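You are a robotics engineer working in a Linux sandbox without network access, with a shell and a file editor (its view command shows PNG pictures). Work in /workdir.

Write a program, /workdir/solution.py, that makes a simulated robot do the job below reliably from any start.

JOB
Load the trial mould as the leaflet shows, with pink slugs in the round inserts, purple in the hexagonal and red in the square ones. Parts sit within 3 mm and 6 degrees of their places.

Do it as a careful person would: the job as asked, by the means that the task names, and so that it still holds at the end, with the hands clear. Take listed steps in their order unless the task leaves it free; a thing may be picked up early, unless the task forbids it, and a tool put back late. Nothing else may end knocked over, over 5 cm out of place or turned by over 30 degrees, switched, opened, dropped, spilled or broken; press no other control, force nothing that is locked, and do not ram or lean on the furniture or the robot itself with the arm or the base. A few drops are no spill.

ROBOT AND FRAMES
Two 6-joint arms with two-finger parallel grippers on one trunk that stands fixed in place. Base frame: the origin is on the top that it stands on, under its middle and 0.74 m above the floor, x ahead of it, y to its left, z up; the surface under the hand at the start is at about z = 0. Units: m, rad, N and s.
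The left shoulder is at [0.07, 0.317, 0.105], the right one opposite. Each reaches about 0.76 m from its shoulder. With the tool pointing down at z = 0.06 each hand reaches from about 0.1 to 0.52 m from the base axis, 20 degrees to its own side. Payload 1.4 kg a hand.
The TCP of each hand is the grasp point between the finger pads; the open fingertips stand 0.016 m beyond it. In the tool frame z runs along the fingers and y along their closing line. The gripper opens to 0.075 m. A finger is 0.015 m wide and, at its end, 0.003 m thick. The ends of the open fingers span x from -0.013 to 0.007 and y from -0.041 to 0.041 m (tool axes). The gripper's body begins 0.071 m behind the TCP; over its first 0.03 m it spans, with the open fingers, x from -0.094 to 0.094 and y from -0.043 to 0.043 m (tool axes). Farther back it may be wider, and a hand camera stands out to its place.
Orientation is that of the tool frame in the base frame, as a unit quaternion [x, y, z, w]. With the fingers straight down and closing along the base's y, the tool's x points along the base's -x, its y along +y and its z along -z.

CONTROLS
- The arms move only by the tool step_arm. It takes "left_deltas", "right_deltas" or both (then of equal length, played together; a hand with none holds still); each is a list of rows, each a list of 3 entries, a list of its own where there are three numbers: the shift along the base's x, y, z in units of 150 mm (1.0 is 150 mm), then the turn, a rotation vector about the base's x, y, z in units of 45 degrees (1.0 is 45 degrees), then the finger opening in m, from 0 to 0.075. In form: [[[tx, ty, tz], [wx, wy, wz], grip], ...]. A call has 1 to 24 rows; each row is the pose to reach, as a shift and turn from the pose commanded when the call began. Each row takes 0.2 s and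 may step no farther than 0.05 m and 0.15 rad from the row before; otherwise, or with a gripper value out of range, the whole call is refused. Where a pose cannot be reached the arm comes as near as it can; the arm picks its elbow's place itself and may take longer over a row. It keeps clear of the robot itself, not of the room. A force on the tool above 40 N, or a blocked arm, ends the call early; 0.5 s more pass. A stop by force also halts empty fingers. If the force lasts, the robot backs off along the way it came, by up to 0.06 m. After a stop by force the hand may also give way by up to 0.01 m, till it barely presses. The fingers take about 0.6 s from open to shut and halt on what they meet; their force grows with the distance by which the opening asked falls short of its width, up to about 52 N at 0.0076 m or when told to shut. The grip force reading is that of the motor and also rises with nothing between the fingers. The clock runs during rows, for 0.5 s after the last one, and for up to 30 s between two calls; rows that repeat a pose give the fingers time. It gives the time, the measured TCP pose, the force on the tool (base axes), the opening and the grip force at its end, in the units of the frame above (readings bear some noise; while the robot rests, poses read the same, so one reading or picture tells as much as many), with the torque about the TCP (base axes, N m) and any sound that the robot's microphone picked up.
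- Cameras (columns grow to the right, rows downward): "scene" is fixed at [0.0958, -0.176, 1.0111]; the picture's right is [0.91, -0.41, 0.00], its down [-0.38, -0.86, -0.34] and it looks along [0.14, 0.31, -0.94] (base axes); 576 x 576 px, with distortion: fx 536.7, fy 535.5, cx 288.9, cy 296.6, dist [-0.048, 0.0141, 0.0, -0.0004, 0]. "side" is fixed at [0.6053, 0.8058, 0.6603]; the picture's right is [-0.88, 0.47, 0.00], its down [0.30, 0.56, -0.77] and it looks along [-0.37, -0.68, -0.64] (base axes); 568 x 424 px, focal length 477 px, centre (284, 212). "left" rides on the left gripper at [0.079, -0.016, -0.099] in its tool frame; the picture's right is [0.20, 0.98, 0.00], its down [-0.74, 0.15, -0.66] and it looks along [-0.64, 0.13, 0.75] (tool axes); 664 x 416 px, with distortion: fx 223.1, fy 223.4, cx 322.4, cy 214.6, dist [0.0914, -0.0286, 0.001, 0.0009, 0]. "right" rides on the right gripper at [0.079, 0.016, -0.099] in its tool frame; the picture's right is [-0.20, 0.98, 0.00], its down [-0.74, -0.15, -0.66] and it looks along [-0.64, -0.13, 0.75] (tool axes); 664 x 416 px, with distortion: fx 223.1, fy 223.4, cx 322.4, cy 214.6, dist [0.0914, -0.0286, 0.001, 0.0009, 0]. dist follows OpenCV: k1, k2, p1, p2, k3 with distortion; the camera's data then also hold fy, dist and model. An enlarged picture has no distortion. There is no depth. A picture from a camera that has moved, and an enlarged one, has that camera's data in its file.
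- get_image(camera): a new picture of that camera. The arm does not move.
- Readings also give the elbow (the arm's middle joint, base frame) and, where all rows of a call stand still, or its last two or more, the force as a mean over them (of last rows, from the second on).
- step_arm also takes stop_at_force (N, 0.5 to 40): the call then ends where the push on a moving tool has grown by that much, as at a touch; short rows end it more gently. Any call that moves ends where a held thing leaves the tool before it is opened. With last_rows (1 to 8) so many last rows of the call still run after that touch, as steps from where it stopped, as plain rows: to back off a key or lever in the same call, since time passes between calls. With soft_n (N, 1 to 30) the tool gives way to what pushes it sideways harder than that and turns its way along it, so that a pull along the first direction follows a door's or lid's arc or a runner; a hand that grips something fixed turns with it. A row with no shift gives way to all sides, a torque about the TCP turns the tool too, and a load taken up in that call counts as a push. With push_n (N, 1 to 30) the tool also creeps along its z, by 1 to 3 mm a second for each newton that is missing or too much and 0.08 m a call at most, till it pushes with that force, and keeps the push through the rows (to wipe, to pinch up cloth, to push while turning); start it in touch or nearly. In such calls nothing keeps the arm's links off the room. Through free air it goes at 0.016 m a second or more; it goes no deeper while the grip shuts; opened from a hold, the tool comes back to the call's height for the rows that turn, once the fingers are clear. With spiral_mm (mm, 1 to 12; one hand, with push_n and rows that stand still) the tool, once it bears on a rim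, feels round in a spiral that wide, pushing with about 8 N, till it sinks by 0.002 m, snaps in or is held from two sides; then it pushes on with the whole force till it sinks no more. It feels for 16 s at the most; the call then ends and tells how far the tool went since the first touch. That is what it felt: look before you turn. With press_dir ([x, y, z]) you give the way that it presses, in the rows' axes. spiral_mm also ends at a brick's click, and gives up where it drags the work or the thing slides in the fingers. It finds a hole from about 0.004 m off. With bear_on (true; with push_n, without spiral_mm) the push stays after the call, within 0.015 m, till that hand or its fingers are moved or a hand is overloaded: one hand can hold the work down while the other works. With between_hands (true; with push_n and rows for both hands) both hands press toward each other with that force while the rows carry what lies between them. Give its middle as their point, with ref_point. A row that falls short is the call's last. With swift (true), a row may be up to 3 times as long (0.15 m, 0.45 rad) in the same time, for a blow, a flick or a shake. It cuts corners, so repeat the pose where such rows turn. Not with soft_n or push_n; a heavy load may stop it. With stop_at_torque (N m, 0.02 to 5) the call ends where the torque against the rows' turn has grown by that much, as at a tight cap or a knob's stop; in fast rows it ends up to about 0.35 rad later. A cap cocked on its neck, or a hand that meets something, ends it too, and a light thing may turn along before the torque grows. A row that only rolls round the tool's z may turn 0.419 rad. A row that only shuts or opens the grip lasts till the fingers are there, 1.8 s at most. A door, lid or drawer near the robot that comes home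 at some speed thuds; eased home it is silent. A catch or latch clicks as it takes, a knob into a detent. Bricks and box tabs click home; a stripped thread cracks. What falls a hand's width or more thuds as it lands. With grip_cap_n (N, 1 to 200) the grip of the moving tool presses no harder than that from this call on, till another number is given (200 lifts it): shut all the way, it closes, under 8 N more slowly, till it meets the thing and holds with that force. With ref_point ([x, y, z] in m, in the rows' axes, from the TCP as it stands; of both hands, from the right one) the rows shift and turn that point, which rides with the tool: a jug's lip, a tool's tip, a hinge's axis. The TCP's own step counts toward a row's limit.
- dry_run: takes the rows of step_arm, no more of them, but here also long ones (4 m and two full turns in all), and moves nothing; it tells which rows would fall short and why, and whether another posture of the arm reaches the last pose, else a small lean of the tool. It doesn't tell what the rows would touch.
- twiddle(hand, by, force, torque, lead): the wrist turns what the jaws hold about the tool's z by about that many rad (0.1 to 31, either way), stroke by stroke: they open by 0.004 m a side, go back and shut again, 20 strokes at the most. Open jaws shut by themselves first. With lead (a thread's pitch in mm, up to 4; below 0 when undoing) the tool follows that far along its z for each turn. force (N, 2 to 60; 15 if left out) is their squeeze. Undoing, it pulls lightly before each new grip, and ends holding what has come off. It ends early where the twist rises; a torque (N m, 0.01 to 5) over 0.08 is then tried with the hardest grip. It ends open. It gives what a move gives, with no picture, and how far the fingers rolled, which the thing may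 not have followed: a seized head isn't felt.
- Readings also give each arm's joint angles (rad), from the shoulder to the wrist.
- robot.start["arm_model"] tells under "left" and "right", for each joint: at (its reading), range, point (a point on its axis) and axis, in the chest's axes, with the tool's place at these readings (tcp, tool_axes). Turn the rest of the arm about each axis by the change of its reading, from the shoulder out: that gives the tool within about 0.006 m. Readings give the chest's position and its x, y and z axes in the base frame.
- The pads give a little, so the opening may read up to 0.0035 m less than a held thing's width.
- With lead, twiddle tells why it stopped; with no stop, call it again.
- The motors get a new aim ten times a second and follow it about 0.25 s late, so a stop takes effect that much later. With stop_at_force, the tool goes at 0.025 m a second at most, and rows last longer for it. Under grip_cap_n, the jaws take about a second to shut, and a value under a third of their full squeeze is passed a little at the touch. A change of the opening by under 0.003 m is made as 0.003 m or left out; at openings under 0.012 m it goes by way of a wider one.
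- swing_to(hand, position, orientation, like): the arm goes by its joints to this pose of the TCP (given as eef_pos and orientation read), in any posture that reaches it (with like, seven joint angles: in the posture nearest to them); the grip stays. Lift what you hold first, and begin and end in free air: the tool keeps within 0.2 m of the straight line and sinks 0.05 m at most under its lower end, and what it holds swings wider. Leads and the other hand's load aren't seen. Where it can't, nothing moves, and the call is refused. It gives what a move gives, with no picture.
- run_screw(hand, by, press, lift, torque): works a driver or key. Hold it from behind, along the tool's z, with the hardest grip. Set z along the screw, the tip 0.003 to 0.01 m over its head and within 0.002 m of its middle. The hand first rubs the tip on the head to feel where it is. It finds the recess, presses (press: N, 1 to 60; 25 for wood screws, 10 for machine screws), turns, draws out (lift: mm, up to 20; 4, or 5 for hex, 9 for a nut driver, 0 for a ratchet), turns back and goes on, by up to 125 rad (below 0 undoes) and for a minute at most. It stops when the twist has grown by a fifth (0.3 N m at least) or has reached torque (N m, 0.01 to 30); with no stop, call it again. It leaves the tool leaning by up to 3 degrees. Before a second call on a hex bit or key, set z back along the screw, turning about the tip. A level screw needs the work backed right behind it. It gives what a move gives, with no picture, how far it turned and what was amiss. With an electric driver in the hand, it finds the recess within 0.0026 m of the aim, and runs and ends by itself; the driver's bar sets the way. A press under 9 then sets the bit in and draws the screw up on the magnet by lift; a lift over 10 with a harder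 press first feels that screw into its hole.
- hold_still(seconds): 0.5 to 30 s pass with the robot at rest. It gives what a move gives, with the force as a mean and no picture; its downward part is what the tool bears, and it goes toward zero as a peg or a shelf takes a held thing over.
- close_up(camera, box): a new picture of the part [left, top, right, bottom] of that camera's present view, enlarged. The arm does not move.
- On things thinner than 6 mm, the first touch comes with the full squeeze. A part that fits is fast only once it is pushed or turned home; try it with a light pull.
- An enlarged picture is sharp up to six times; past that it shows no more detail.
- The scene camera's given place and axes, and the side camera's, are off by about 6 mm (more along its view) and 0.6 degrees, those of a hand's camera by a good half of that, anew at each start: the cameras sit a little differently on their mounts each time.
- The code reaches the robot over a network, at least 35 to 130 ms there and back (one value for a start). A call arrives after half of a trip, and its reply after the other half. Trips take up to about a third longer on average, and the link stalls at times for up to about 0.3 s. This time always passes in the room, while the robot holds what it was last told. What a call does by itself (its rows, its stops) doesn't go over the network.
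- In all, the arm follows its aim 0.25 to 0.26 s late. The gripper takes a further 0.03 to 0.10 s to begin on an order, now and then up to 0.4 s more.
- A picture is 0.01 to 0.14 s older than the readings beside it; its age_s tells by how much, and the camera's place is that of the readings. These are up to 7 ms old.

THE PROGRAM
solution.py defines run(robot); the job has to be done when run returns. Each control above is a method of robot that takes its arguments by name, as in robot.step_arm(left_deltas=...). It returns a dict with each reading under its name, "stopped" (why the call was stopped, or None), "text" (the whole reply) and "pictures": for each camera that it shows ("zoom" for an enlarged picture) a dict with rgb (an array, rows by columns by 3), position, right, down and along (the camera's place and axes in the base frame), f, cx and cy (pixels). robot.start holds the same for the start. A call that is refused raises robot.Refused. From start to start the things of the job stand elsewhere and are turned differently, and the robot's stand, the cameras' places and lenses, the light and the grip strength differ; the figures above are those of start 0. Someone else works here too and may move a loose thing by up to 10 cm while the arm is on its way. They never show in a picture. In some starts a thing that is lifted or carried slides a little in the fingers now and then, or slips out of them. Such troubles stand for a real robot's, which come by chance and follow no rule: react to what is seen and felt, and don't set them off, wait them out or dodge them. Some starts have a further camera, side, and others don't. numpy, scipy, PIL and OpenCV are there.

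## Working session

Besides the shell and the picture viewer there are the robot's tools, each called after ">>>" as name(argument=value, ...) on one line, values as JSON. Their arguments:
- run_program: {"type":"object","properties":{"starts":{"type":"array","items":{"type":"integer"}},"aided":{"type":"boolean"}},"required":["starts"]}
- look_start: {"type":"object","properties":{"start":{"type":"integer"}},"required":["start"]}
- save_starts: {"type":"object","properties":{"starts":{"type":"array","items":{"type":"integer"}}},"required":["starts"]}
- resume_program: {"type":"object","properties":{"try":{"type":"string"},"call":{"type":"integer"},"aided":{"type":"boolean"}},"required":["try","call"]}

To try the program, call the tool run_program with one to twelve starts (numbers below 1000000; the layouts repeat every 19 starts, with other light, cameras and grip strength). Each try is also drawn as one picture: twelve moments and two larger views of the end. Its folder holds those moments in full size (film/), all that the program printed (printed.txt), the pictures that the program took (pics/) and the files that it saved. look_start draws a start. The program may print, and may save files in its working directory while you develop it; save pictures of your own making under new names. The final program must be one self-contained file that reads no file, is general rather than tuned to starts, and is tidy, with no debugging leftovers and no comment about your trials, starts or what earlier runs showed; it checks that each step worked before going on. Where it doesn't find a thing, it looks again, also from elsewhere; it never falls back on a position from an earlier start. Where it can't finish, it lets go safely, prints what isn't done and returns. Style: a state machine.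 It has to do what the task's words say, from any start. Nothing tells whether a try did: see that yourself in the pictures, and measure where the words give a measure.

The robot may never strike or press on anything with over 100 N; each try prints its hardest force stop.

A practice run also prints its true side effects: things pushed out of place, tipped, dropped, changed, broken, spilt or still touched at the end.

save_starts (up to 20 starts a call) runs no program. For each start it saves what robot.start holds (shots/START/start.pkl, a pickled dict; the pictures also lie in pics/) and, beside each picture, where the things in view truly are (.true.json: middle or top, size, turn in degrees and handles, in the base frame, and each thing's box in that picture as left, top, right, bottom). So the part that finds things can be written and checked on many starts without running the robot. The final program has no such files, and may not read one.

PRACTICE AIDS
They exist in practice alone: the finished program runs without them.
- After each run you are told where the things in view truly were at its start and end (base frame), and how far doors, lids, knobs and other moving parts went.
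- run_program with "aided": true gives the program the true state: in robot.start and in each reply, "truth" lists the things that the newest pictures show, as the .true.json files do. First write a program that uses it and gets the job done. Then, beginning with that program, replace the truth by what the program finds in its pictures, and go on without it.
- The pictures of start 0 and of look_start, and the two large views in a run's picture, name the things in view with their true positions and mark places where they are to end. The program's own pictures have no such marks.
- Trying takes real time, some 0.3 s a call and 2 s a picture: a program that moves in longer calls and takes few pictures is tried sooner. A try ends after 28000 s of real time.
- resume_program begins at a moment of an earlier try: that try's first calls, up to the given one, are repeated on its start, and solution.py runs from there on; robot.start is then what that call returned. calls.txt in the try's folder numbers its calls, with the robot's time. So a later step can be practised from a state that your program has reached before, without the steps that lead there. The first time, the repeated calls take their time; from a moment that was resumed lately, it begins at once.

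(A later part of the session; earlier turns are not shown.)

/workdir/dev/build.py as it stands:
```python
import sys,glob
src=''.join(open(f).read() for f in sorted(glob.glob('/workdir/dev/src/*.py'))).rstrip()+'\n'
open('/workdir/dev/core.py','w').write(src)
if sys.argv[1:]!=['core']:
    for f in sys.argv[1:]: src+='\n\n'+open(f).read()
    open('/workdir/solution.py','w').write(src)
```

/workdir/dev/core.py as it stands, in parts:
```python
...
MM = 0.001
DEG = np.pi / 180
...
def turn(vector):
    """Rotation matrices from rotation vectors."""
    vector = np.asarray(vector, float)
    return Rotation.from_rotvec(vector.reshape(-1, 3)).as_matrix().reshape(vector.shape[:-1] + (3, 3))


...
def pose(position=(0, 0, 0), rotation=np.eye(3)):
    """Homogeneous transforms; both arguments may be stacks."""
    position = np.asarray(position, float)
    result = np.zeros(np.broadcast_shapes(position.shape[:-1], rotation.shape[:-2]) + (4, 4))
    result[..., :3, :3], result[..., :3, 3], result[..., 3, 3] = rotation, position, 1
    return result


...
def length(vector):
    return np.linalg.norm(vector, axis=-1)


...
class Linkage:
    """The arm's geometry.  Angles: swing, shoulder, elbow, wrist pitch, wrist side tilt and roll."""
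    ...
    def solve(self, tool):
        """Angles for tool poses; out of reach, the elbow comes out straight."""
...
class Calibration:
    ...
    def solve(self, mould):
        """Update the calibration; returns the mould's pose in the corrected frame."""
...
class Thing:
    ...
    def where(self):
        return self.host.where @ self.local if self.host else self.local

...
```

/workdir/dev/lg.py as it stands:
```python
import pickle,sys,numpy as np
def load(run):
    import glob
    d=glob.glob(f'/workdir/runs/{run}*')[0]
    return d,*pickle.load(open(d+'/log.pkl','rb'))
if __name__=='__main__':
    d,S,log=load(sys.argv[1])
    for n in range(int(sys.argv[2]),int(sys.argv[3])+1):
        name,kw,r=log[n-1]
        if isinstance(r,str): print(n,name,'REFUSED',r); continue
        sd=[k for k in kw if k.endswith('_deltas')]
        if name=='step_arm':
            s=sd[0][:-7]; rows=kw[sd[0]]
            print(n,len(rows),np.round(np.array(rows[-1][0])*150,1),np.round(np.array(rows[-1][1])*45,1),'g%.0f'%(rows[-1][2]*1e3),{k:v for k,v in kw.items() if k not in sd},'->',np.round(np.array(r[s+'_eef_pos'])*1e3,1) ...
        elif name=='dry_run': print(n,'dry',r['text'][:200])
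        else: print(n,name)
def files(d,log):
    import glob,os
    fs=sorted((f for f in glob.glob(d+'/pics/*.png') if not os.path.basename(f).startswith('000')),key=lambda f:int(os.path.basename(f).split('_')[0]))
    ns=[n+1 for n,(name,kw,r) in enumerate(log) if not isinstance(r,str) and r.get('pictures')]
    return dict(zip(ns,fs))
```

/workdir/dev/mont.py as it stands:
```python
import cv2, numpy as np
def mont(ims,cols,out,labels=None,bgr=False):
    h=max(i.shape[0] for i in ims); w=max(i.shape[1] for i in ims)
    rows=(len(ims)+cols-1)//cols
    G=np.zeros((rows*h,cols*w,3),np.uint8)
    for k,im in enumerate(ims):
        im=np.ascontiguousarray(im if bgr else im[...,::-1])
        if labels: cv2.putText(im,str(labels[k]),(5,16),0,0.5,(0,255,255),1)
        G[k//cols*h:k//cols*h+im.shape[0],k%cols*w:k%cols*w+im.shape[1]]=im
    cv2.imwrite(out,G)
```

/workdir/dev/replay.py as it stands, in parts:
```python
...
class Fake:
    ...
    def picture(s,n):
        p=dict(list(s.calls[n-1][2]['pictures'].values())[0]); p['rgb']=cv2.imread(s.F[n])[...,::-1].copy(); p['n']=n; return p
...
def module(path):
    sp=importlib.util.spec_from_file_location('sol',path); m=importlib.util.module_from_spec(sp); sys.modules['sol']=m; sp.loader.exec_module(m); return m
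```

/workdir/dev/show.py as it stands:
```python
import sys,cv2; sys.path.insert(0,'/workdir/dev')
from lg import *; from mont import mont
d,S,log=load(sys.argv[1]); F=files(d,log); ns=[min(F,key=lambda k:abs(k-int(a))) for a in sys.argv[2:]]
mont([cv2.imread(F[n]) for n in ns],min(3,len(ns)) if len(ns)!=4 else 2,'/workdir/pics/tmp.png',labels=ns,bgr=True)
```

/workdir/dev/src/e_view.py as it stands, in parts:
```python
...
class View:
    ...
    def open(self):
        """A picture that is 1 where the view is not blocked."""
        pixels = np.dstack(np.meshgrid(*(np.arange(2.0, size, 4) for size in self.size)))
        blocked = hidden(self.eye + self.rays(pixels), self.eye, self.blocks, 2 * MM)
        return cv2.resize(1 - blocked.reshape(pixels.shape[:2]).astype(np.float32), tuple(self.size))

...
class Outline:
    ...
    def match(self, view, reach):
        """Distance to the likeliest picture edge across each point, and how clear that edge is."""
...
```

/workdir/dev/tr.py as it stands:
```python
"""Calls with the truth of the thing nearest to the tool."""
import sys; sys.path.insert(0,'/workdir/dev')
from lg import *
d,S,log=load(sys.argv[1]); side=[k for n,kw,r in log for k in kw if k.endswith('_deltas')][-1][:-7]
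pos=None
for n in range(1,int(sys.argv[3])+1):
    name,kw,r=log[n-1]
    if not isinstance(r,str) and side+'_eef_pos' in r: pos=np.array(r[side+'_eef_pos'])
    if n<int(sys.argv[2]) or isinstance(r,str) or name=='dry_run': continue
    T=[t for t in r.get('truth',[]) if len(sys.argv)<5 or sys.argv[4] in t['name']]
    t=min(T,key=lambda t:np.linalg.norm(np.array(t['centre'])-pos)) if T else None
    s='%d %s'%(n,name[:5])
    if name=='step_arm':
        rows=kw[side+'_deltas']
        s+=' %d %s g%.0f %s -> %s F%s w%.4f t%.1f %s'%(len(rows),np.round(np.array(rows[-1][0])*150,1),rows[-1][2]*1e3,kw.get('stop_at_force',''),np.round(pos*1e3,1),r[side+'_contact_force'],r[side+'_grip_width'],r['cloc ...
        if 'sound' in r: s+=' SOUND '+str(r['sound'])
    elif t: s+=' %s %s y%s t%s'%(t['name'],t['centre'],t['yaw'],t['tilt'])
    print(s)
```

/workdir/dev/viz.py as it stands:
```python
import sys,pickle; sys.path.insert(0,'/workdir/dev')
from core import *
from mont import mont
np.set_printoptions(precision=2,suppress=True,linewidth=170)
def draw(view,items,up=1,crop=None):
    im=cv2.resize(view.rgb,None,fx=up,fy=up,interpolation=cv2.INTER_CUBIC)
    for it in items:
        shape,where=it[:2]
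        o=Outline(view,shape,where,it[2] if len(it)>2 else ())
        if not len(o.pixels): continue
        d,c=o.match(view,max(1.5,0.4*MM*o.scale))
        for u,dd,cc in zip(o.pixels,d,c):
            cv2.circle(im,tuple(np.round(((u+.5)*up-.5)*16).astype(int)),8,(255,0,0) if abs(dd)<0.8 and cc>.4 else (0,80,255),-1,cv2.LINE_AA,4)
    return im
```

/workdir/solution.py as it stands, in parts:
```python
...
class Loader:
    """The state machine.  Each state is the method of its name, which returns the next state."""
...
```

```bash
cd /workdir; cat dev/bias.py | head -40; cat > dev/seaterr.py <<'E'
"""Estimated against true offset of the held part from its seat, at the last look before lowering."""
import sys,re,glob; sys.path.insert(0,'/workdir/dev')
from lg import *
for run in sys.argv[1:]:
    d,S,log=load(run); L=open(d+'/printed.txt').read().splitlines()
    side=[k for n,kw,r in log for k in kw if k.endswith('_deltas')][-1][:-7]
    for i,l in enumerate(L):
        if re.match(r'\s*\d+  left ',l):
            h,m=L[i-3],L[i-2]; n=int(h.split()[0]); nl=int(l.split()[0]); name=' '.join(h.split()[2:4])
            T=log[n-1][2]['truth']; M=[t for t in T if t['name']=='mould base']
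            pos=np.array([r for _,_,r in log[:n] if not isinstance(r,str) and side+'_eef_pos' in r][-1][side+'_eef_pos'])
            key=name.split()[1]; C=[t for t in T if key in t['name'] and t['foot_top_z'][0]>0.031 and np.linalg.norm(np.array(t['centre'][:2])-pos[:2])<0.03]
            if not C or not M: continue
            t=C[0]; M=M[0]; a=np.radians(M['yaw']); R=np.array([[np.cos(a),-np.sin(a)],[np.sin(a),np.cos(a)]])
            seats=np.array([(x,y) for x in(-50,0,50) for y in(-28,28)]+[(x,y) for x in(-86,86) for y in(-50,50)])@R.T+np.array(M['centre'][:2])*1e3
            e=np.array(t['centre'][:2])*1e3-seats; e=e[np.linalg.norm(e,axis=1).argmin()]
            end=np.array(log[nl-1][2][side+'_eef_pos'])-pos
            print(run[-3:],n,'%-17s'%name,'true',np.round(e,1),'tilt',t['tilt'],'moved',np.round(end[:2]*1e3,1),'sum',np.round(e+end[:2]*1e3,1),'|%.1f|'%np.linalg.norm(e+end[:2]*1e3),'left',l.split()[2][:4],'miss',l.split()[-1][:4])
E
python dev/seaterr.py 012_start100 012_start101 012_start102 012_start103 012_start104 012_start110
```

```text
from viz import *
from replay import Fake
K={k.name:k for k in KINDS}
def cases(run,kinds,limit=25):
    r=Fake(run); E=pickle.load(open(f'dev/ev{run}.pkl','rb')); out={k:[] for k in kinds}
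    for e in E:
        if e['tag']!='sight' or e['kind']!='mould' or len(e['views'])<2: continue
        n,cam=e['views'][1]; v=None; M=e['where']
        seated=[(K[a],M@l) for a,l,h in e['things'] if h]
        for k,w in seated:
            if k.name not in kinds or len(out[k.name])>=limit: continue
            v=v or View(r.picture(n),cam,placed(hand_blocks(e['width']),e['tool'])+placed(K[e['part']].shape.blocks,e['tool']@e['hold']))
            if not v.sees(apply(w,k.shape.points[::5])).mean()>.9: continue
            bl=placed(MOULD.shape.blocks,M)+[b for k2,w2 in seated if w2 is not w for b in placed(k2.shape.blocks,w2)]
            out[k.name].append((v,w,bl))
    return out
def measure(shape,cs,sig=spread(3,30,.5,1)):
    R=[]
    for v,w,bl in cs:
        f=locate([v],shape,[w],spread(1.5,1.5,.5,1),bl,tries=200); f=refine([v],shape,f.where,f.where,spread(30,30,.5,1),bl,(.7,.5,.4,.4,.4,.4))
        R.append([*(f.where[:3,3]-w[:3,3])/MM,f.quality,f.seen])
    return np.array(R)
if __name__=='__main__':
    C=cases('011',[k.name for k in INSERTS+SLUGS+[PIN]])
    for n,cs in C.items():
        if cs: R=measure(K[n].shape,cs); print(n,len(cs),np.median(R,0),R.std(0))
    ims=[]
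    for n,cs in C.items():
        if cs:
            v,w,bl=cs[len(cs)//2]; f=locate([v],K[n].shape,[w],spread(1.5,.1,.5,1),bl); im=draw(v,[(K[n].shape,f.where,bl)],up=2); c=(v.project(apply(w,K[n].shape.middle))*2).astype(int)
            x0,y0=np.clip(c-230,0,np.array([1328,832])-460); ims.append(im[y0:y0+460,x0:x0+460])
    mont(ims,4,'pics/tmp.png')
100 72 round insert      true [-1.4  0.4] tilt 1 moved [0.9 0.2] sum [-0.5  0.6] |0.8| left 1.63 miss 1.20
100 96 hexagonal insert  true [1.2 0.2] tilt 0 moved [-1.  -0.3] sum [ 0.2 -0.1] |0.3| left 0.38 miss 0.34
100 119 square insert     true [-0.2  1. ] tilt 0 moved [-0.6 -1.2] sum [-0.8 -0.2] |0.8| left 2.09 miss 0.54
100 143 hexagonal insert  true [-0.2  1.8] tilt 0 moved [ 0.5 -1. ] sum [0.3 0.8] |0.9| left 1.47 miss 1.70
100 168 round insert      true [-0.8 -0. ] tilt 1 moved [ 0.4 -0.9] sum [-0.4 -0.9] |1.0| left 1.65 miss 0.66
100 193 square insert     true [-0.6  0.6] tilt 0 moved [-1.3 -1.6] sum [-1.9 -1. ] |2.1| left 0.40 miss 0.45
100 244 red slug          true [-0.2  2. ] tilt 0 moved [-0.9 -1.6] sum [-1.1  0.4] |1.1| left 0.25 miss 0.87
100 269 pink slug         true [-1.4  2.4] tilt 0 moved [ 0.1 -0.7] sum [-1.3  1.7] |2.1| left 0.20 miss 0.82
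100 418 purple slug       true [-0.8  1.2] tilt 0 moved [-0.1 -1.2] sum [-0.9 -0. ] |0.9| left 0.62 miss 0.80
100 441 red slug          true [-0.6  2.6] tilt 0 moved [ 0.3 -1.8] sum [-0.3  0.8] |0.9| left -0.3 miss 0.51
100 490 purple slug       true [-1.2  2.8] tilt 0 moved [ 0.  -3.7] sum [-1.2 -0.9] |1.5| left 0.90 miss 1.44
101 106 hexagonal insert  true [ 0.  -0.5] tilt 0 moved [-0.8  0. ] sum [-0.8 -0.5] |0.9| left 0.94 miss 0.57
101 127 round insert      true [-0.9 -0.5] tilt 0 moved [0.9 1. ] sum [0.  0.5] |0.5| left 0.77 miss 0.51
101 151 square insert     true [-1.1  0.5] tilt 0 moved [ 0.2 -1.6] sum [-0.9 -1.1] |1.5| left 1.58 miss 0.98
101 175 square insert     true [-0.1 -1.5] tilt 0 moved [-0.6  1.5] sum [-0.7  0. ] |0.7| left 11.9 miss 0.53
101 200 round insert      true [-0.9 -0.5] tilt 0 moved [-0.2  0.2] sum [-1.1 -0.3] |1.1| left 0.99 miss 0.63
101 225 hexagonal insert  true [-1.  -1.5] tilt 0 moved [0.9 1.1] sum [-0.1 -0.4] |0.4| left 0.84 miss 0.89
101 251 red slug          true [0.9 1.5] tilt 0 moved [-2.7 -1.5] sum [-1.8 -0. ] |1.8| left 6.57 miss 0.58
101 277 pink slug         true [0.1 0.5] tilt 0 moved [-1.6 -1. ] sum [-1.5 -0.5] |1.6| left 0.84 miss 0.83
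101 299 purple slug       true [ 0.  -0.5] tilt 0 moved [-2.2  1.1] sum [-2.2  0.6] |2.3| left 7.00 miss 1.17
101 419 red slug          true [-1.1  0.5] tilt 0 moved [ 0.2 -1.3] sum [-0.9 -0.8] |1.2| left 1.17 miss 0.87
102 118 round insert      true [ 0.3 -0. ] tilt 0 moved [-0.2 -0.3] sum [ 0.1 -0.3] |0.4| left 0.97 miss 0.59
102 146 square insert     true [-0.3  0. ] tilt 0 moved [0. 1.] sum [-0.3  1. ] |1.1| left 0.28 miss 0.99
102 167 hexagonal insert  true [-0.8  0.6] tilt 0 moved [ 1.3 -1.4] sum [ 0.5 -0.8] |1.0| left 0.59 miss 0.73
102 220 square insert     true [-0.9  0.2] tilt 0 moved [ 0.7 -0.1] sum [-0.2  0.1] |0.2| left 3.23 miss 0.70
102 242 hexagonal insert  true [-0.2  0.4] tilt 0 moved [-0.4  0.2] sum [-0.6  0.6] |0.9| left 0.22 miss 0.41
102 293 round insert      true [ 0.9 -0.2] tilt 0 moved [-1.3  1.1] sum [-0.4  0.9] |1.0| left 0.30 miss 0.87
102 319 red slug          true [-1.3  1. ] tilt 0 moved [ 0.2 -0.7] sum [-1.1  0.3] |1.2| left 0.88 miss 0.73
102 340 purple slug       true [-0.8  0.6] tilt 0 moved [ 0.2 -0.7] sum [-0.6 -0.1] |0.6| left 0.92 miss 0.68
102 361 pink slug         true [-1.7  1. ] tilt 0 moved [ 1.  -1.3] sum [-0.7 -0.3] |0.8| left 1.25 miss 0.78
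102 434 red slug          true [-1.9 -0.8] tilt 0 moved [-0.1  0.9] sum [-2.   0.1] |2.0| left 6.21 miss 0.91
102 457 purple slug       true [-3.2  0.4] tilt 0 moved [4.7 0.5] sum [1.5 0.9] |1.7| left 1.49 miss 2.85
102 545 guide pin         true [ 0.1 -1.3] tilt 1 moved [0.4 1.1] sum [ 0.5 -0.2] |0.5| left 2.83 miss 0.71
103 109 round insert      true [-0.6 -1.5] tilt 0 moved [ 0.2 -0.2] sum [-0.4 -1.7] |1.7| left 12.7 miss 0.36
103 122 round insert      true [-0.6 -1.5] tilt 0 moved [0.2 0. ] sum [-0.4 -1.5] |1.5| left 12.8 miss 0.76
103 159 hexagonal insert  true [ 1.  -0.5] tilt 0 moved [-1.4 -0.3] sum [-0.4 -0.8] |0.9| left 0.78 miss 0.72
103 232 square insert     true [-1.3  0.4] tilt 0 moved [ 1.7 -1.1] sum [ 0.4 -0.7] |0.8| left 1.00 miss 0.72
104 106 round insert      true [-1.5  0.6] tilt 1 moved [ 1.6 -0.3] sum [0.1 0.3] |0.3| left 0.75 miss 0.12
104 128 square insert     true [-0. -2.] tilt 0 moved [-0.4  1.6] sum [-0.4 -0.4] |0.6| left 2.18 miss 0.82
104 156 square insert     true [-0.5  1.4] tilt 1 moved [-0.2  0. ] sum [-0.7  1.4] |1.6| left 1.22 miss 0.81
104 179 hexagonal insert  true [-0.3  0.3] tilt 0 moved [ 0.7 -1.8] sum [ 0.4 -1.5] |1.6| left 0.74 miss 0.82
104 202 hexagonal insert  true [-0.7  0.7] tilt 1 moved [-0.2 -1.8] sum [-0.9 -1.1] |1.4| left -0.0 miss 0.23
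104 226 round insert      true [-2. -1.] tilt 0 moved [0.8 0.6] sum [-1.2 -0.4] |1.2| left 0.15 miss 0.63
104 248 red slug          true [-1.  0.] tilt 0 moved [-0.2 -0.2] sum [-1.2 -0.2] |1.2| left 0.84 miss 0.91
104 273 pink slug         true [-2.5  0.6] tilt 0 moved [ 1.7 -0.2] sum [-0.8  0.4] |0.9| left 1.93 miss 0.50
104 297 purple slug       true [-2.3  1.3] tilt 0 moved [ 0.5 -1.9] sum [-1.8 -0.6] |1.9| left 5.68 miss 1.12
104 323 red slug          true [-2.5  1.4] tilt 0 moved [ 1.3 -1.7] sum [-1.2 -0.3] |1.2| left 1.62 miss 0.25
104 372 purple slug       true [-0.7  0.7] tilt 0 moved [ 0.8 -0.8] sum [ 0.1 -0.1] |0.1| left 0.01 miss 0.75
104 396 guide pin         true [-1.1  0.5] tilt 1 moved [ 0.8 -0.1] sum [-0.3  0.4] |0.4| left 0.64 miss 0.27
104 418 guide pin         true [ 2.6 -1. ] tilt 1 moved [-2.1 -0.1] sum [ 0.5 -1.1] |1.2| left 3.48 miss 1.81
110 104 hexagonal insert  true [1.6 1.2] tilt 0 moved [-1.3 -0.7] sum [0.3 0.5] |0.6| left 0.88 miss 1.07
110 126 square insert     true [ 1.2 -0.9] tilt 1 moved [-1.2  1.7] sum [0.  0.8] |0.8| left 0.80 miss 1.73
110 151 round insert      true [ 0.8 -0.1] tilt 0 moved [ 0.  -0.5] sum [ 0.8 -0.6] |1.0| left 0.28 miss 0.26
110 172 hexagonal insert  true [ 0.4 -0.2] tilt 0 moved [-0.8 -0.4] sum [-0.4 -0.6] |0.7| left 0.51 miss 0.97
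110 231 square insert     true [ 1.  -0.3] tilt 1 moved [-1.   2.5] sum [-0.   2.2] |2.2| left 0.50 miss 1.72
```

```bash
cd /workdir; python dev/build.py core; cat > dev/lag.py <<'E'
from viz import *
from lg import load
import sys
def track(run):
    d,S,log=load(run); side=[k for n,kw,r in log for k in kw if k.endswith('_deltas')][-1][:-7]
    L=Linkage(S['arm_model'][side],S['chest position'])
    rd=lambda r: pose(r[side+'_eef_pos'],Rotation.from_quat(r[side+'_orientation']).as_matrix())
    cmd=rd(S); prev=rd(S); out=[]
    for n,(name,kw,r) in enumerate(log,1):
        if name!='step_arm' or isinstance(r,str) or side+'_deltas' not in kw: continue
        row=kw[side+'_deltas'][-1]
        step=np.array(row[0])*.15; tr=turn(np.array(row[1])*45*DEG)
        cmd=pose(cmd[:3,3]+step,tr@cmd[:3,:3]); now=rd(r); rel=pose(prev[:3,3]+step,tr@prev[:3,:3])
        out.append((n,step,cmd,rel,prev,now,r['stopped'],L,kw,r)); prev=now
    return out
if __name__=='__main__':
  for n,step,cmd,rel,prev,now,st,L,kw,r in track(sys.argv[1])[int(sys.argv[2]):int(sys.argv[3])]:
    print(n,'step',step/MM,'cum',(now[:3,3]-cmd[:3,3])/MM,'rel',(now[:3,3]-rel[:3,3])/MM,'dq',(L.solve(rel)-L.solve(prev))/DEG,'err',(L.solve(now)-L.solve(cmd))/DEG,'STOP' if st else '')
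E
cd dev; python lag.py 012_start104 14 62 | sed 's/  */ /g'
```

```text
75 step [ -3.02 169.87 -0.94] cum [ 83.59 140.61 -19.25] rel [-0.78 -1.17 -1.66] dq [34.1 -0.39 0.59 0.06 -0.58 -0.57] err [ 49.95 14.44 -10.24 -11.12 -14.58 22. ] 
80 step [-89.95 137.85 1.73] cum [ 82.34 141.76 -20.17] rel [-1.25 1.15 -0.93] dq [33.04 0.26 -0.66 0.46 -0.02 0.01] err [ 39.61 33.79 -20.91 -17.3 -13.12 32.77] 
86 step [-118.11 -106.91 6.27] cum [ 90.66 148.28 -19.74] rel [8.31 6.51 0.43] dq [ 9.66 -16.94 14.23 20.98 0.16 0.38] err [ 99.75 28.4 -8.46 -20.81 2.19 -28.71] 
89 step [ 41.9 -56.03 0.13] cum [ 76.05 174.21 -22.88] rel [-14.6 25.93 -3.13] dq [-29.34 -1.06 0.93 1.11 0.41 -0.25] err [ 99.89 9.86 -1.12 -10.2 2.68 -16.27] 
92 step [168.59 189.87 -58.29] cum [ 75.16 173.74 -22.89] rel [-0.89 -0.47 -0.01] dq [ -2.48 49.8 -43.93 -5.39 0.55 -72.94] err [ 19.93 52.18 -53.29 5.27 -0.86 63.84] 
94 step [ 5.84 0.3 -44.19] cum [ 75.82 173.05 -21.79] rel [ 0.66 -0.7 1.09] dq [ -0.86 0.88 8.77 -10.37 0.93 1.08] err [ 20.52 50.95 -53.38 5.92 -1.3 62.64] 
96 step [ -0.59 0.37 -22. ] cum [ 76.01 173.38 -21.79] rel [0.19 0.33 0. ] dq [ 0.06 1.34 3. -4.09 0.25 1.71] err [ 20.92 51.02 -54.92 7.54 -1.27 62.43] 
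97 step [0. 0. 0.] cum [ 76.01 173.58 -23.09] rel [ 0. 0.2 -1.3] dq [0. 0. 0. 0. 0. 0.] err [ 20.99 50.9 -54.48 6.98 -1.39 62.46] 
98 step [ 0.62 0.5 80.96] cum [ 75.99 171.98 -26.45] rel [-0.02 -1.6 -3.36] dq [ -0. -0.64 -17.45 18.09 0. 0. ] err [ 20.71 51.38 -52.94 4.88 -1.33 62.74] 
101 step [ -77.33 -276.63 6.89] cum [ 78.32 174.82 -24.74] rel [2.33 2.83 1.71] dq [-37.34 -36.93 45.74 -7.94 -1.45 70.08] err [60.03 -1.87 7.1 -6.93 0.28 22.97] 
104 step [ -2.54 -3.55 -55.67] cum [ 76.96 174.87 -23.67] rel [-1.36 0.05 1.07] dq [ -0.91 1.07 11.71 -13.14 -0.05 0.15] err [60.39 -2.45 7.45 -7.18 -0. 22.89] 
107 step [ 1.96 -0.26 -1.23] cum [ 75.9 174.23 -23.83] rel [-1.06 -0.64 -0.17] dq [-0.28 0.97 -0.54 0.06 0.2 -0.12] err [59.59 -2.17 7.34 -7.06 0.35 23.78] 
108 step [0.9 0.7 0.06] cum [ 76.21 173.93 -23.89] rel [ 0.3 -0.3 -0.06] dq [ 0.05 0.11 -0.14 -0.05 0.16 -0.08] err [59.53 -2.07 7.19 -7.22 0.19 23.86] 
109 step [ -0.49 0.3 -18.97] cum [ 76.2 173.83 -23.11] rel [-0.01 -0.1 0.77] dq [-0.04 1.27 3.28 -4.51 0.15 0.01] err [59.53 -1.75 6.81 -7.2 0.36 23.91] 
110 step [0. 0. 0.] cum [ 76.2 173.83 -23.01] rel [0. 0. 0.1] dq [0. 0. 0. 0. 0. 0.] err [59.53 -1.76 6.8 -7.17 0.36 23.91] 
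111 step [ 0.56 0.01 58.36] cum [ 76.03 174.02 -23.68] rel [-0.16 0.19 -0.66] dq [ -0. -2.88 -10.82 13.7 -0. 0. ] err [59.49 -2.74 7.65 -6.92 0.35 24.06] 
114 step [ 56.98 175.08 -1.33] cum [ 76.35 173.24 -22.05] rel [ 0.32 -0.78 1.63] dq [ 29.14 22.36 -25.83 3.07 0.03 -35.13] err [ 44.24 36.27 -32.47 -3.28 -2.01 39.7 ] 
116 step [ 2.99 -1.39 -49.1 ] cum [ 76.46 173.64 -21.45] rel [0.11 0.39 0.6 ] dq [ -0.74 1.94 8.67 -10.58 0.5 0.15] err [ 44.13 36.53 -34.2 -1.85 -2.04 39.62] 
118 step [ 0.05 -0.11 -21.02] cum [ 76.52 173.45 -22.23] rel [ 0.05 -0.19 -0.78] dq [-0.19 0.95 3.6 -4.88 0.43 0.44] err [ 44.31 36.02 -34.35 -1.7 -2.14 38.85] 
119 step [0. 0. 0.] cum [ 76.22 173.85 -23.23] rel [-0.3 0.4 -1. ] dq [0. 0. 0. 0. 0. 0.] err [ 44.38 35.95 -34.03 -2.1 -2.1 38.89] 
120 step [ 0.73 0.4 83.96] cum [ 76.99 174.64 -24.39] rel [ 0.77 0.8 -1.16] dq [ 0. -2.76 -15.56 18.32 0. 0. ] err [ 44.34 35.55 -32. -3.67 -2.21 39.16] 
123 step [ -83.4 -267.54 2.27] cum [ 77.59 174.89 -23.06] rel [0.6 0.24 1.33] dq [-52.96 -23.89 27.05 -2.87 -1.34 45.85] err [ 48.75 -19.79 26.78 -9.5 -0.42 34.51] 
126 step [ -1.8 0.26 -55.2 ] cum [ 77.39 173.12 -22.86] rel [-0.2 -1.76 0.2 ] dq [ 0.09 1.76 11.1 -12.68 -0.16 0.44] err [ 48.35 -18.19 25.55 -9.63 -0.13 34.63] 
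129 step [ 0.29 1.27 -0.46] cum [ 77.4 173.76 -23.89] rel [ 0.01 0.63 -1.04] dq [ 0.51 -0.03 0.15 -0.13 -0.31 -0.53] err [ 48.81 -17.83 25.36 -9.63 -0.13 34.77] 
130 step [ 0.14 -0.69 1.21] cum [ 77.06 174.75 -24.31] rel [-0.34 0.99 -0.41] dq [-0.13 0.06 -0.33 0.3 -0.13 -0.36] err [ 48.91 -17.96 25.6 -9.68 -0.14 34.91] 
131 step [ 0.34 -0.99 0.41] cum [ 77.72 173.84 -23.62] rel [ 0.66 -0.91 0.69] dq [-0.2 0.2 -0.28 0.14 -0.04 -0.04] err [ 48.66 -17.79 25.37 -9.55 -0.24 35.18] 
132 step [ -0.83 0.98 -19.71] cum [ 77.04 174.15 -21.41] rel [-0.67 0.32 2.21] dq [ 0.05 1.14 3.58 -4.73 0.12 -0.06] err [ 48.75 -17.49 24.87 -9.36 -0.09 34.99] 
133 step [0. 0. 0.] cum [ 76.64 174.05 -21.51] rel [-0.4 -0.1 -0.1] dq [0. 0. 0. 0. 0. 0.] err [ 48.86 -17.63 25.02 -9.44 -0.31 34.99] 
134 step [ 0.51 -0.22 57.39] cum [ 75.94 173.38 -24.1 ] rel [-0.71 -0.68 -2.59] dq [ 0. -2.8 -10.71 13.51 0. 0. ] err [ 48.38 -19. 26.27 -9.14 -0.14 35.03] 
137 step [101.33 176.48 0.13] cum [ 75.91 173.4 -22.33] rel [-0.03 0.02 1.77] dq [ 48.74 15.39 -17.05 1.66 0.49 46.12] err [42.7 8.15 -5.65 -6.12 2.55 40.74] 
139 step [ 1.97 -1.85 -51.14] cum [ 75.04 173.74 -22.69] rel [-0.87 0.35 -0.36] dq [ -0.31 1.46 9.94 -12.31 -0.29 0.2 ] err [43.05 8.36 -5.71 -6.11 1.8 40.35] 
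141 step [ 1.9 -1.01 0.29] cum [ 74.94 174.46 -22.89] rel [-0.1 0.71 -0.19] dq [-0.38 0.14 -0.28 -0.04 0.09 0.05] err [43.2 8.14 -5.42 -6.29 1.41 40.35] 
142 step [ -1.05 0. -19.74] cum [ 75.79 174.06 -21.85] rel [ 0.85 -0.4 1.04] dq [-0.1 1.16 3.2 -4.37 0.32 -0.01] err [43.24 7.82 -5.51 -6.49 1.42 40.25] 
143 step [0. 0. 0.] cum [ 75.19 174.56 -22.85] rel [-0.6 0.5 -1. ] dq [0. 0. 0. 0. 0. 0.] err [43.37 8.14 -5.63 -6.33 1.44 40.2 ] 
144 step [ 0.77 0.34 85.11] cum [ 76.62 174.21 -24.86] rel [ 1.43 -0.34 -2.01] dq [ -0. -3.42 -15.53 18.95 -0. 0. ] err [43.1 7.59 -4.26 -7.15 1.41 40.55] 
148 step [-157.62 -164.13 3.22] cum [ 77.54 173.04 -23.18] rel [ 0.92 -1.17 1.68] dq [-39.12 -39.06 32.73 6.77 -0.12 35.24] err [ 51.4 -32.18 29.35 0.05 5.53 31.79] 
151 step [ -1.31 2.71 -57.54] cum [ 74.95 174.73 -23.84] rel [-2.59 1.69 -0.66] dq [ 1.27 -0.04 13.18 -13.03 -0.29 -0.51] err [ 52.58 -32.54 29.69 0.93 5.8 31.07] 
154 step [ 2.93 -1.81 1.21] cum [ 74.22 175.14 -24.05] rel [-0.73 0.41 -0.21] dq [-0.11 0.71 -0.6 -0.32 -0.25 -0.46] err [ 51.93 -32.24 29.86 0.72 5.71 31.97] 
157 step [ 0. -0.87 0.04] cum [ 75.82 175.01 -23.49] rel [ 1.6 -0.13 0.56] dq [-0.05 -1.36 0.68 -0.85 -0.23 -1.32] err [ 52.76 -32.75 30.02 0.51 4.44 31.1 ] 
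158 step [-2.15 1.45 -0.52] cum [ 76.97 174.96 -23.66] rel [ 1.15 -0.05 -0.18] dq [ 0.35 -0.46 0.35 0.27 0. -0.3 ] err [ 53.31 -32.79 29.81 0.62 4.69 30.52] 
159 step [-1.15 0.05 0.18] cum [ 76.23 175.22 -23.74] rel [-0.75 0.25 -0.08] dq [ 0.02 -0.05 0.01 0.28 -0.1 0.03] err [ 53.6 -32.58 29.68 1.09 4.7 30.36] 
160 step [ 0.58 -0.21 -18.94] cum [ 76.75 174.73 -22.5 ] rel [ 0.52 -0.49 1.24] dq [-0.21 0.68 4. -5.06 0.15 0.09] err [ 54.09 -32.7 30.13 0.49 3.87 29.79] 
161 step [0. 0. 0.] cum [ 76.45 174.23 -22.3 ] rel [-0.3 -0.5 0.2] dq [0. 0. 0. 0. 0. 0.] err [ 53.9 -33.17 30.31 0.36 3.84 29.66] 
162 step [ 0.53 -0.13 58.1 ] cum [ 76.82 174.56 -23.5 ] rel [ 0.37 0.33 -1.2 ] dq [ 0. -1.25 -12.66 13.92 0. -0. ] err [ 53.95 -32.77 29.42 0.69 3.86 29.77] 
165 step [-28.29 323.14 0.98] cum [ 75.71 172.82 -21.88] rel [-1.11 -1.74 1.62] dq [ 80.84 39.91 -32.93 -5.11 1.89 -96.35] err [ 33.19 49.87 -32.67 -18.54 -2.82 50.59] 
167 step [ 2.62 2.5 -48.13] cum [ 76.58 173.71 -21.35] rel [0.88 0.9 0.53] dq [ -0.57 2.16 8.42 -11.06 0.45 0.16] err [ 33.37 52.93 -35.91 -18.83 -3.02 49.87] 
169 step [ 0.1 -1.18 -20.54] cum [ 76.48 173.29 -22.11] rel [-0.1 -0.42 -0.76] dq [-0.02 1.12 3.49 -4.65 -0.06 0.38] err [ 33.66 54.21 -37.02 -18.87 -2.75 49.48] 
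170 step [0. 0. 0.] cum [ 75.08 172.89 -22.81] rel [-1.4 -0.4 -0.7] dq [0. 0. 0. 0. 0. 0.] err [ 33.88 53.93 -36.53 -19.25 -2.71 49.42] 
```

```bash
cd /workdir/dev; cat > lag2.py <<'E'
from lag import *
for run in ['012_start100','012_start101','012_start102','012_start103','012_start104','012_start110']:
    T=track(run); L=T[0][7]; X=[];Y=[];Z=[];P=[]
    s=np.zeros(6)
    for i,(n,step,cmd,rel,prev,now,st,L,kw,r) in enumerate(T):
        dq=(L.solve(now)-L.solve(prev))/DEG; de=(L.solve(now)-L.solve(rel))/DEG
        s2=np.where(abs(dq)>0.7,np.sign(dq),np.where(abs(dq)>0.1,np.nan,s))
        if not st and not T[i-1][6] and n>90 and length(step)<0.1 and abs(de).max()<3:
            X.append(s2-s);Y.append(de)
            if length(step)==0: Z.append(de)
            P.append((length(step),step[2],*((now[:3,3]-rel[:3,3])/MM)))
        s=s2
    X=np.array(X);Y=np.array(Y);P=np.array(P)
    out=[]
    for j in range(6):
        k=np.isfinite(X[:,j]); f=(X[k,j]@Y[k,j])/max(X[k,j]@X[k,j],1e-9); out.append('%.2f/%.2f/%.2f'%(f,Y[k,j].std(),(Y[k,j]-f*X[k,j]).std()))
    print(run,*out,'zero',np.std(Z,0))
    k=(P[:,1]<-.012)&(P[:,1]>-.025); print('   descents',k.sum(),P[k,2:].mean(0),P[k,2:].std(0),' small',P[(P[:,0]<.004)&(P[:,0]>0),2:].std(0))
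E
python lag2.py; python - <<'E'
import sys; sys.path.insert(0,'/workdir/dev')
from lg import *
d,S,log=load('012_start104')
for n in (169,170,171): print(log[n-1][2]['text'][:900])
E
```

```text
012_start100 -0.06/0.24/0.23 -0.05/0.20/0.19 -0.10/0.26/0.24 -0.15/0.31/0.25 0.00/0.20/0.20 0.06/0.27/0.27 zero [0.12 0.17 0.18 0.16 0.13 0.15]
   descents 23 [ 0.02 -0.02  1.05] [0.53 0.75 1.  ]  small [0.51 0.65 0.61]
012_start101 0.06/0.29/0.28 -0.06/0.31/0.30 -0.15/0.37/0.33 -0.17/0.43/0.38 0.00/nan/nan -0.03/0.31/0.31 zero [0.12 0.17 0.16 0.16 0.15 0.15]
   descents 21 [-0.13 -0.27  0.84] [0.64 0.92 1.1 ]  small [0.86 0.55 0.86]
012_start102 0.08/0.31/0.30 -0.05/0.31/0.30 -0.08/0.48/0.47 -0.24/0.38/0.26 0.00/0.21/0.21 0.09/0.29/0.28 zero [0.09 0.1  0.13 0.16 0.1  0.2 ]
   descents 25 [ 0.17 -0.    0.78] [0.99 0.94 0.91]  small [0.74 0.5  0.85]
012_start103 0.08/0.23/0.21 -0.08/0.27/0.25 -0.06/0.37/0.36 -0.12/0.31/0.28 0.00/0.26/0.26 -0.05/0.20/0.20 zero [0.08 0.11 0.11 0.17 0.13 0.1 ]
   descents 9 [-0.1  -0.05  0.96] [0.74 0.76 0.8 ]  small [0.62 0.57 0.77]
012_start104 0.10/0.21/0.18 -0.02/0.26/0.26 -0.17/0.37/0.31 -0.19/0.33/0.24 -0.17/0.20/0.18 0.01/0.29/0.29 zero [0.12 0.16 0.18 0.17 0.18 0.12]
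   descents 24 [-0.01 -0.1   0.79] [0.37 0.49 1.08]  small [0.65 0.53 0.62]
012_start110 0.13/0.18/0.17 -0.10/0.24/0.21 -0.15/0.42/0.38 -0.22/0.33/0.26 0.00/0.24/0.24 0.00/0.16/0.16 zero [0.15 0.11 0.16 0.17 0.22 0.18]
   descents 12 [-0.28  0.3   0.78] [0.84 0.94 0.88]  small [0.43 0.67 1.02]
clock: 167.1
left_eef_pos: [0.3991, 0.2971, 0.1326]
left_orientation: [-0.003, 1.0, -0.003, 0.002]
left_contact_force: [-0.1, -0.2, -0.2]
left_torque: [-0.01, -0.02, 0.01]
left_grip_width: 0.0749
left_grip_force: 0.1
left_joint angles: [0.005, 0.436, 0.0, 1.26, 1.442, 1.566, 0.009]
left_elbow: [0.1911, 0.2989, 0.344]
right_eef_pos: [0.1583, -0.0543, 0.0355]
right_orientation: [-0.508, 0.861, 0.0, -0.029]
right_contact_force: [-0.7, -0.2, 1.1]
right_torque: [-0.04, -0.02, -0.01]
right_grip_width: 0.0441
right_grip_force: 0.0
right_joint angles: [1.154, 0.239, 0.0, 1.929, 1.019, 1.538, 0.087]
right_elbow: [0.093, -0.2238, 0.3611]
right joints allow a turn about the tool's z of: [2.094, -2.269]
chest position: [0.0001, 0.0001, 0.1049]
chest axes: [[1.0, 0.0, 0.0], [0.0, 1.0, 0.0], [0.0, 0.0, 1.0]]
clock: 168.9
left_eef_pos: [0.3991, 0.2971, 0.1326]
left_orientation: [-0.003, 1.0, -0.003, 0.002]
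left_contact_force: [-0.3, -0.7, 0.2]
left_mean force: [-0.28, -0.03, 0.07]
left_torque: [0.03, -0.01, -0.01]
left_grip_width: 0.0749
left_grip_force: 0.1
left_joint angles: [0.005, 0.436, 0.0, 1.26, 1.442, 1.566, 0.009]
left_elbow: [0.1911, 0.2989, 0.344]
right_eef_pos: [0.1569, -0.0547, 0.0348]
right_orientation: [-0.509, 0.86, 0.001, -0.028]
right_contact_force: [1.2, 3.5, 4.6]
right_mean force: [0.69, 1.51, 2.23]
right_torque: [-0.03, -0.01, 0.02]
right_grip_width: 0.0296
right_grip_force: 21.5
right_joint angles: [1.157, 0.237, 0.0, 1.934, 1.016, 1.534, 0.087]
right_elbow: [0.0931, -0.2248, 0.362]
right joints allow a turn about the tool's z of: [2.094, -2.269]
chest position: [0.0001, 0.0001, 0.1049]
chest axes: [[1.0, 0.0, 0.0], [0.0, 1.0, 0.0], [0.0, 0.0, 1.0]]
clock: 170.7
left_eef_pos: [0.3991, 0.2971, 0.1326]
left_orientation: [-0.003, 1.0, -0.003, 0.002]
left_contact_force: [-0.4, -0.9, 1.0]
left_torque: [0.03, 0.02, -0.01]
left_grip_width: 0.0749
left_grip_force: 0.1
left_joint angles: [0.005, 0.436, 0.0, 1.26, 1.442, 1.566, 0.009]
left_elbow: [0.1911, 0.2989, 0.344]
right_eef_pos: [0.1571, -0.0536, 0.1137]
right_orientation: [-0.512, 0.859, 0.003, -0.026]
right_contact_force: [0.6, -0.1, -2.2]
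right_torque: [0.0, 0.0, 0.03]
right_grip_width: 0.0296
right_grip_force: 21.3
right_joint angles: [1.159, 0.176, 0.0, 1.686, 1.318, 1.534, 0.084]
right_elbow: [0.0872, -0.239, 0.365]
right joints allow a turn about the tool's z of: [2.094, -2.269]
chest position: [0.0001, 0.0001, 0.1049]
chest axes: [[1.0, 0.0, 0.0], [0.0, 1.0, 0.0], [0.0, 0.0, 1.0]]
numpy/_core/_methods.py:222: RuntimeWarning: Degrees of freedom <= 0 for slice
  ret = _var(a, axis=axis, dtype=dtype, out=out, ddof=ddof,
numpy/_core/_methods.py:180: RuntimeWarning: invalid value encountered in divide
  arrmean = um.true_divide(arrmean, div, out=arrmean,
numpy/_core/_methods.py:214: RuntimeWarning: invalid value encountered in scalar divide
  ret = ret.dtype.type(ret / rcount)
```

```bash
cd /workdir/dev; cat > lag3.py <<'E'
from lag import *
import re
A=[];B=[]
for run in ['012_start100','012_start101','012_start102','012_start103','012_start104','012_start110','011']:
    T=track(run); d=load(run)[0]; last=None
    for l in open(d+'/printed.txt'):
        if re.match(r'\s*\d+ [A-Z]',l): last=None
        m=re.match(r'\s*(\d+)  sight (.*?) q.* d\((\S+) (\S+) (\S+)\|',l)
        if m:
            n=int(m[1])
            if last:
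                S=[t for t in T if last<t[0]<n]
                rel=sum((t[5][:3,3]-t[3][:3,3])/MM for t in S)
                if S and abs(float(m[3]))<5: (A if m[2]=='mould' else B).append([*rel,float(m[3]),float(m[4]),float(m[5])])
            last=n
for A in (np.array(A),np.array(B)):
    print(len(A),A.std(0),[np.round((np.polyfit(A[:,i],A[:,3+i],1)[0],np.corrcoef(A[:,i],A[:,3+i])[0,1]),2) for i in range(3)])
E
python lag3.py
```

```text
125 [2.46 1.29 1.19 0.37 0.55 0.26] [array([-0.05, -0.32]), array([-0.09, -0.22]), array([-0.09, -0.43])]
98 [0.89 0.99 1.22 0.67 0.63 0.65] [array([-0.03, -0.04]), array([-0.13, -0.21]), array([-0.22, -0.42])]
```

```bash
cd /workdir; sed -n 183,260p runs/012_start110/printed.txt | grep -v "guide pin" | head -40; grep -n "round insert" runs/012_start110/printed.txt | tail -12
```

```text
244 RECOVER round insert t=290
244 SURVEY  t=290
247  recognise round insert q0.40 s0.76 c0.94 at(164 555 30.9|179.2)
260  recognise round insert q0.30 s0.91 c0.87 at(172 575 17.8|89.7)
263  recognise round insert q0.60 s0.49 c0.94 at(167 562 30.9|179.4)
266  recognise round insert q0.41 s0.87 c0.91 at(165 558 31.7|179.6)
267  recognise round insert q0.38 s0.87 c0.91 at(166 559 30.6|179.6)
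267 CHOOSE  t=313
267 GIVE_UP round insert t=313
267 FINISH round insert t=313
Not done: 1 x round insert
Not done: 2 x pink slug
Not done: 2 x purple slug
Not done: 2 x red slug
Not done: 1 x lid
Not done: 1 x thermometer
180:241  sight round insert q0.87 s0.87 c0.62 at(148 507 2.8|0.6) d(-0.3 -0.3 0.6|0.3 0.8)
181:243  grip round insert 0.0316
182:PICK: the round insert has left the fingers
183:244 RECOVER round insert t=290
185:247  recognise round insert q0.40 s0.76 c0.94 at(164 555 30.9|179.2)
186:260  recognise round insert q0.30 s0.91 c0.87 at(172 575 17.8|89.7)
187:263  recognise round insert q0.60 s0.49 c0.94 at(167 562 30.9|179.4)
188:266  recognise round insert q0.41 s0.87 c0.91 at(165 558 31.7|179.6)
189:267  recognise round insert q0.38 s0.87 c0.91 at(166 559 30.6|179.6)
191:267 GIVE_UP round insert t=313
192:267 FINISH round insert t=313
193:Not done: 1 x round insert
```

```bash
cd /workdir; python dev/show.py 012_start110 247 260 263 266 267 246; python dev/tr.py 012_start110 243 267 "round" | grep -v step_
```

```text
246 get_i round insert [0.244, 0.455, 0.028] y148.0 t0
247 close round insert [0.244, 0.455, 0.028] y148.0 t0
249 get_i round insert [0.244, 0.455, 0.028] y148.0 t0
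251 get_i round insert [0.244, 0.455, 0.028] y148.0 t0
253 get_i round insert [0.244, 0.455, 0.028] y148.0 t0
255 get_i round insert [0.244, 0.455, 0.028] y148.0 t0
257 get_i round insert [0.244, 0.455, 0.028] y148.0 t0
259 get_i round insert [0.244, 0.455, 0.028] y148.0 t0
260 close round insert [0.244, 0.455, 0.028] y148.0 t0
262 get_i round insert [0.244, 0.455, 0.028] y148.0 t0
263 close round insert [0.244, 0.455, 0.028] y148.0 t0
265 get_i round insert [0.244, 0.455, 0.028] y148.0 t0
266 close round insert [0.244, 0.455, 0.028] y148.0 t0
267 close round insert [0.244, 0.455, 0.028] y148.0 t0
```

View /workdir/pics/tmp.png

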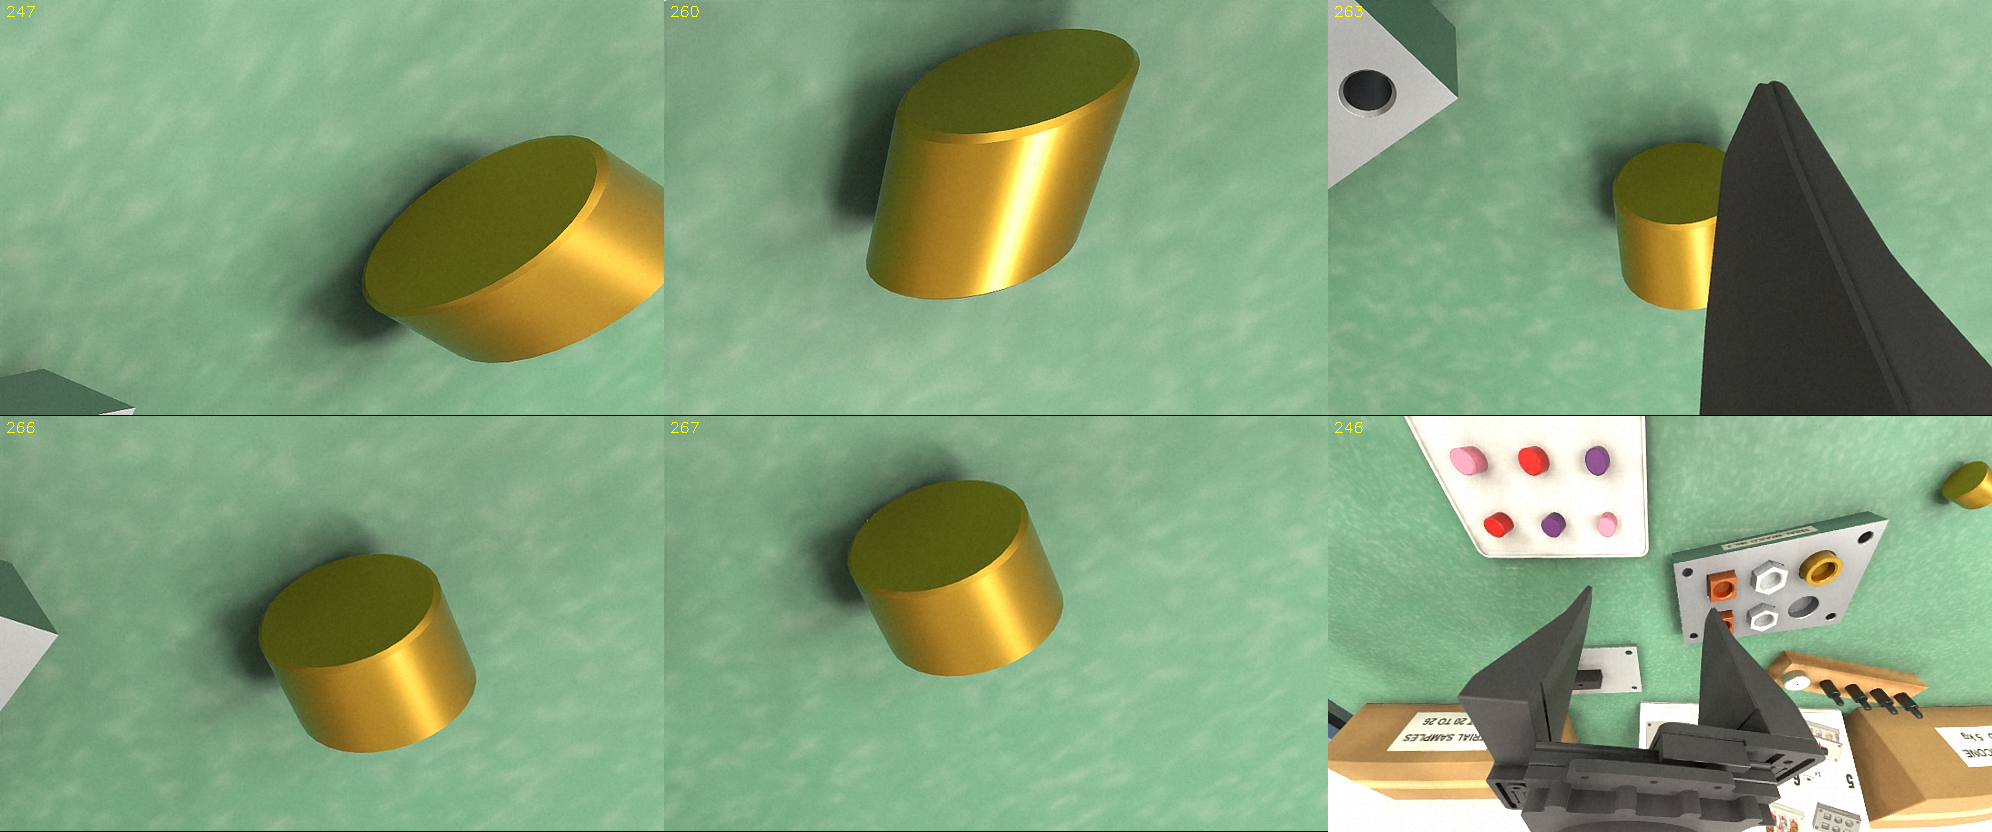

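```bash
cd /workdir/dev; cat > cap.py <<'E'
"""Replay runs and save every fit with its inputs: cases/RUN.pkl"""
import sys,os,io,contextlib; sys.path.insert(0,'/workdir/dev')
from replay import *
os.makedirs('/workdir/cases',exist_ok=True); os.chdir('/tmp')
for run in sys.argv[1:]:
    r=Fake(run); m=module(r.d+'/solution.py'); out=[]; last={}
    loc=m.locate
    def locate(views,shape,guesses,sigma,blocks=(),**kw):
        f=loc(views,shape,guesses,sigma,blocks,**kw)
        last.update(views=[(v.picture.get('n'),v.camera,v.blocks) for v in views],guesses=guesses,sigma=sigma,blocks=list(blocks),where=f.where,q=f.quality,seen=f.seen); return f
    m.locate=locate; L=[None]
    init=m.Loader.__init__
    def ini(s,robot): init(s,robot); L[0]=s
    m.Loader.__init__=ini
    def note(tag,*a):
        if len(a)==4 and isinstance(a[1],m.Fit):
            s=L[0]; out.append(dict(last,tag=tag,kind=a[0],n=len(r.log),state=sys._getframe(2).f_code.co_name,tool=s.hand.tool,width=s.hand.width,hold=s.hold,part=s.part and s.part.kind.name,
                things=[(t.kind.name,t.where,t.host is not None) for t in s.bench.things],truth=r.calls[len(r.log)-1][2].get('truth')))
    m.note=note
    with contextlib.redirect_stdout(io.StringIO()):
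        try: m.run(r)
        except End: pass
    pickle.dump(out,open(f'/workdir/cases/{run}.pkl','wb')); print(run,len(out),len(r.log),len(r.calls))
E
(OMP_NUM_THREADS=1 python cap.py 012_start100 012_start101 012_start110 &  OMP_NUM_THREADS=1 python cap.py 012_start102 012_start103 012_start104; wait); ls -la ../cases
```

```text
012_start102 250 593 593
012_start103 127 279 279
012_start104 222 496 496
012_start100 265 577 577
012_start101 181 458 458
012_start110 129 268 268
total 21624
drwxr-xr-x 2 agent agent    4096 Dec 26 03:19 .
drwxr-xr-x 8 agent agent    4096 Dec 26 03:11 ..
-rw-r--r-- 1 agent agent 5145256 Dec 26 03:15 012_start100.pkl
-rw-r--r-- 1 agent agent 3251634 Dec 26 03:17 012_start101.pkl
-rw-r--r-- 1 agent agent 4983391 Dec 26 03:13 012_start102.pkl
-rw-r--r-- 1 agent agent 2333583 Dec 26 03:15 012_start103.pkl
-rw-r--r-- 1 agent agent 4359737 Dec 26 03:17 012_start104.pkl
-rw-r--r-- 1 agent agent 2049259 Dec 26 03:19 012_start110.pkl
```

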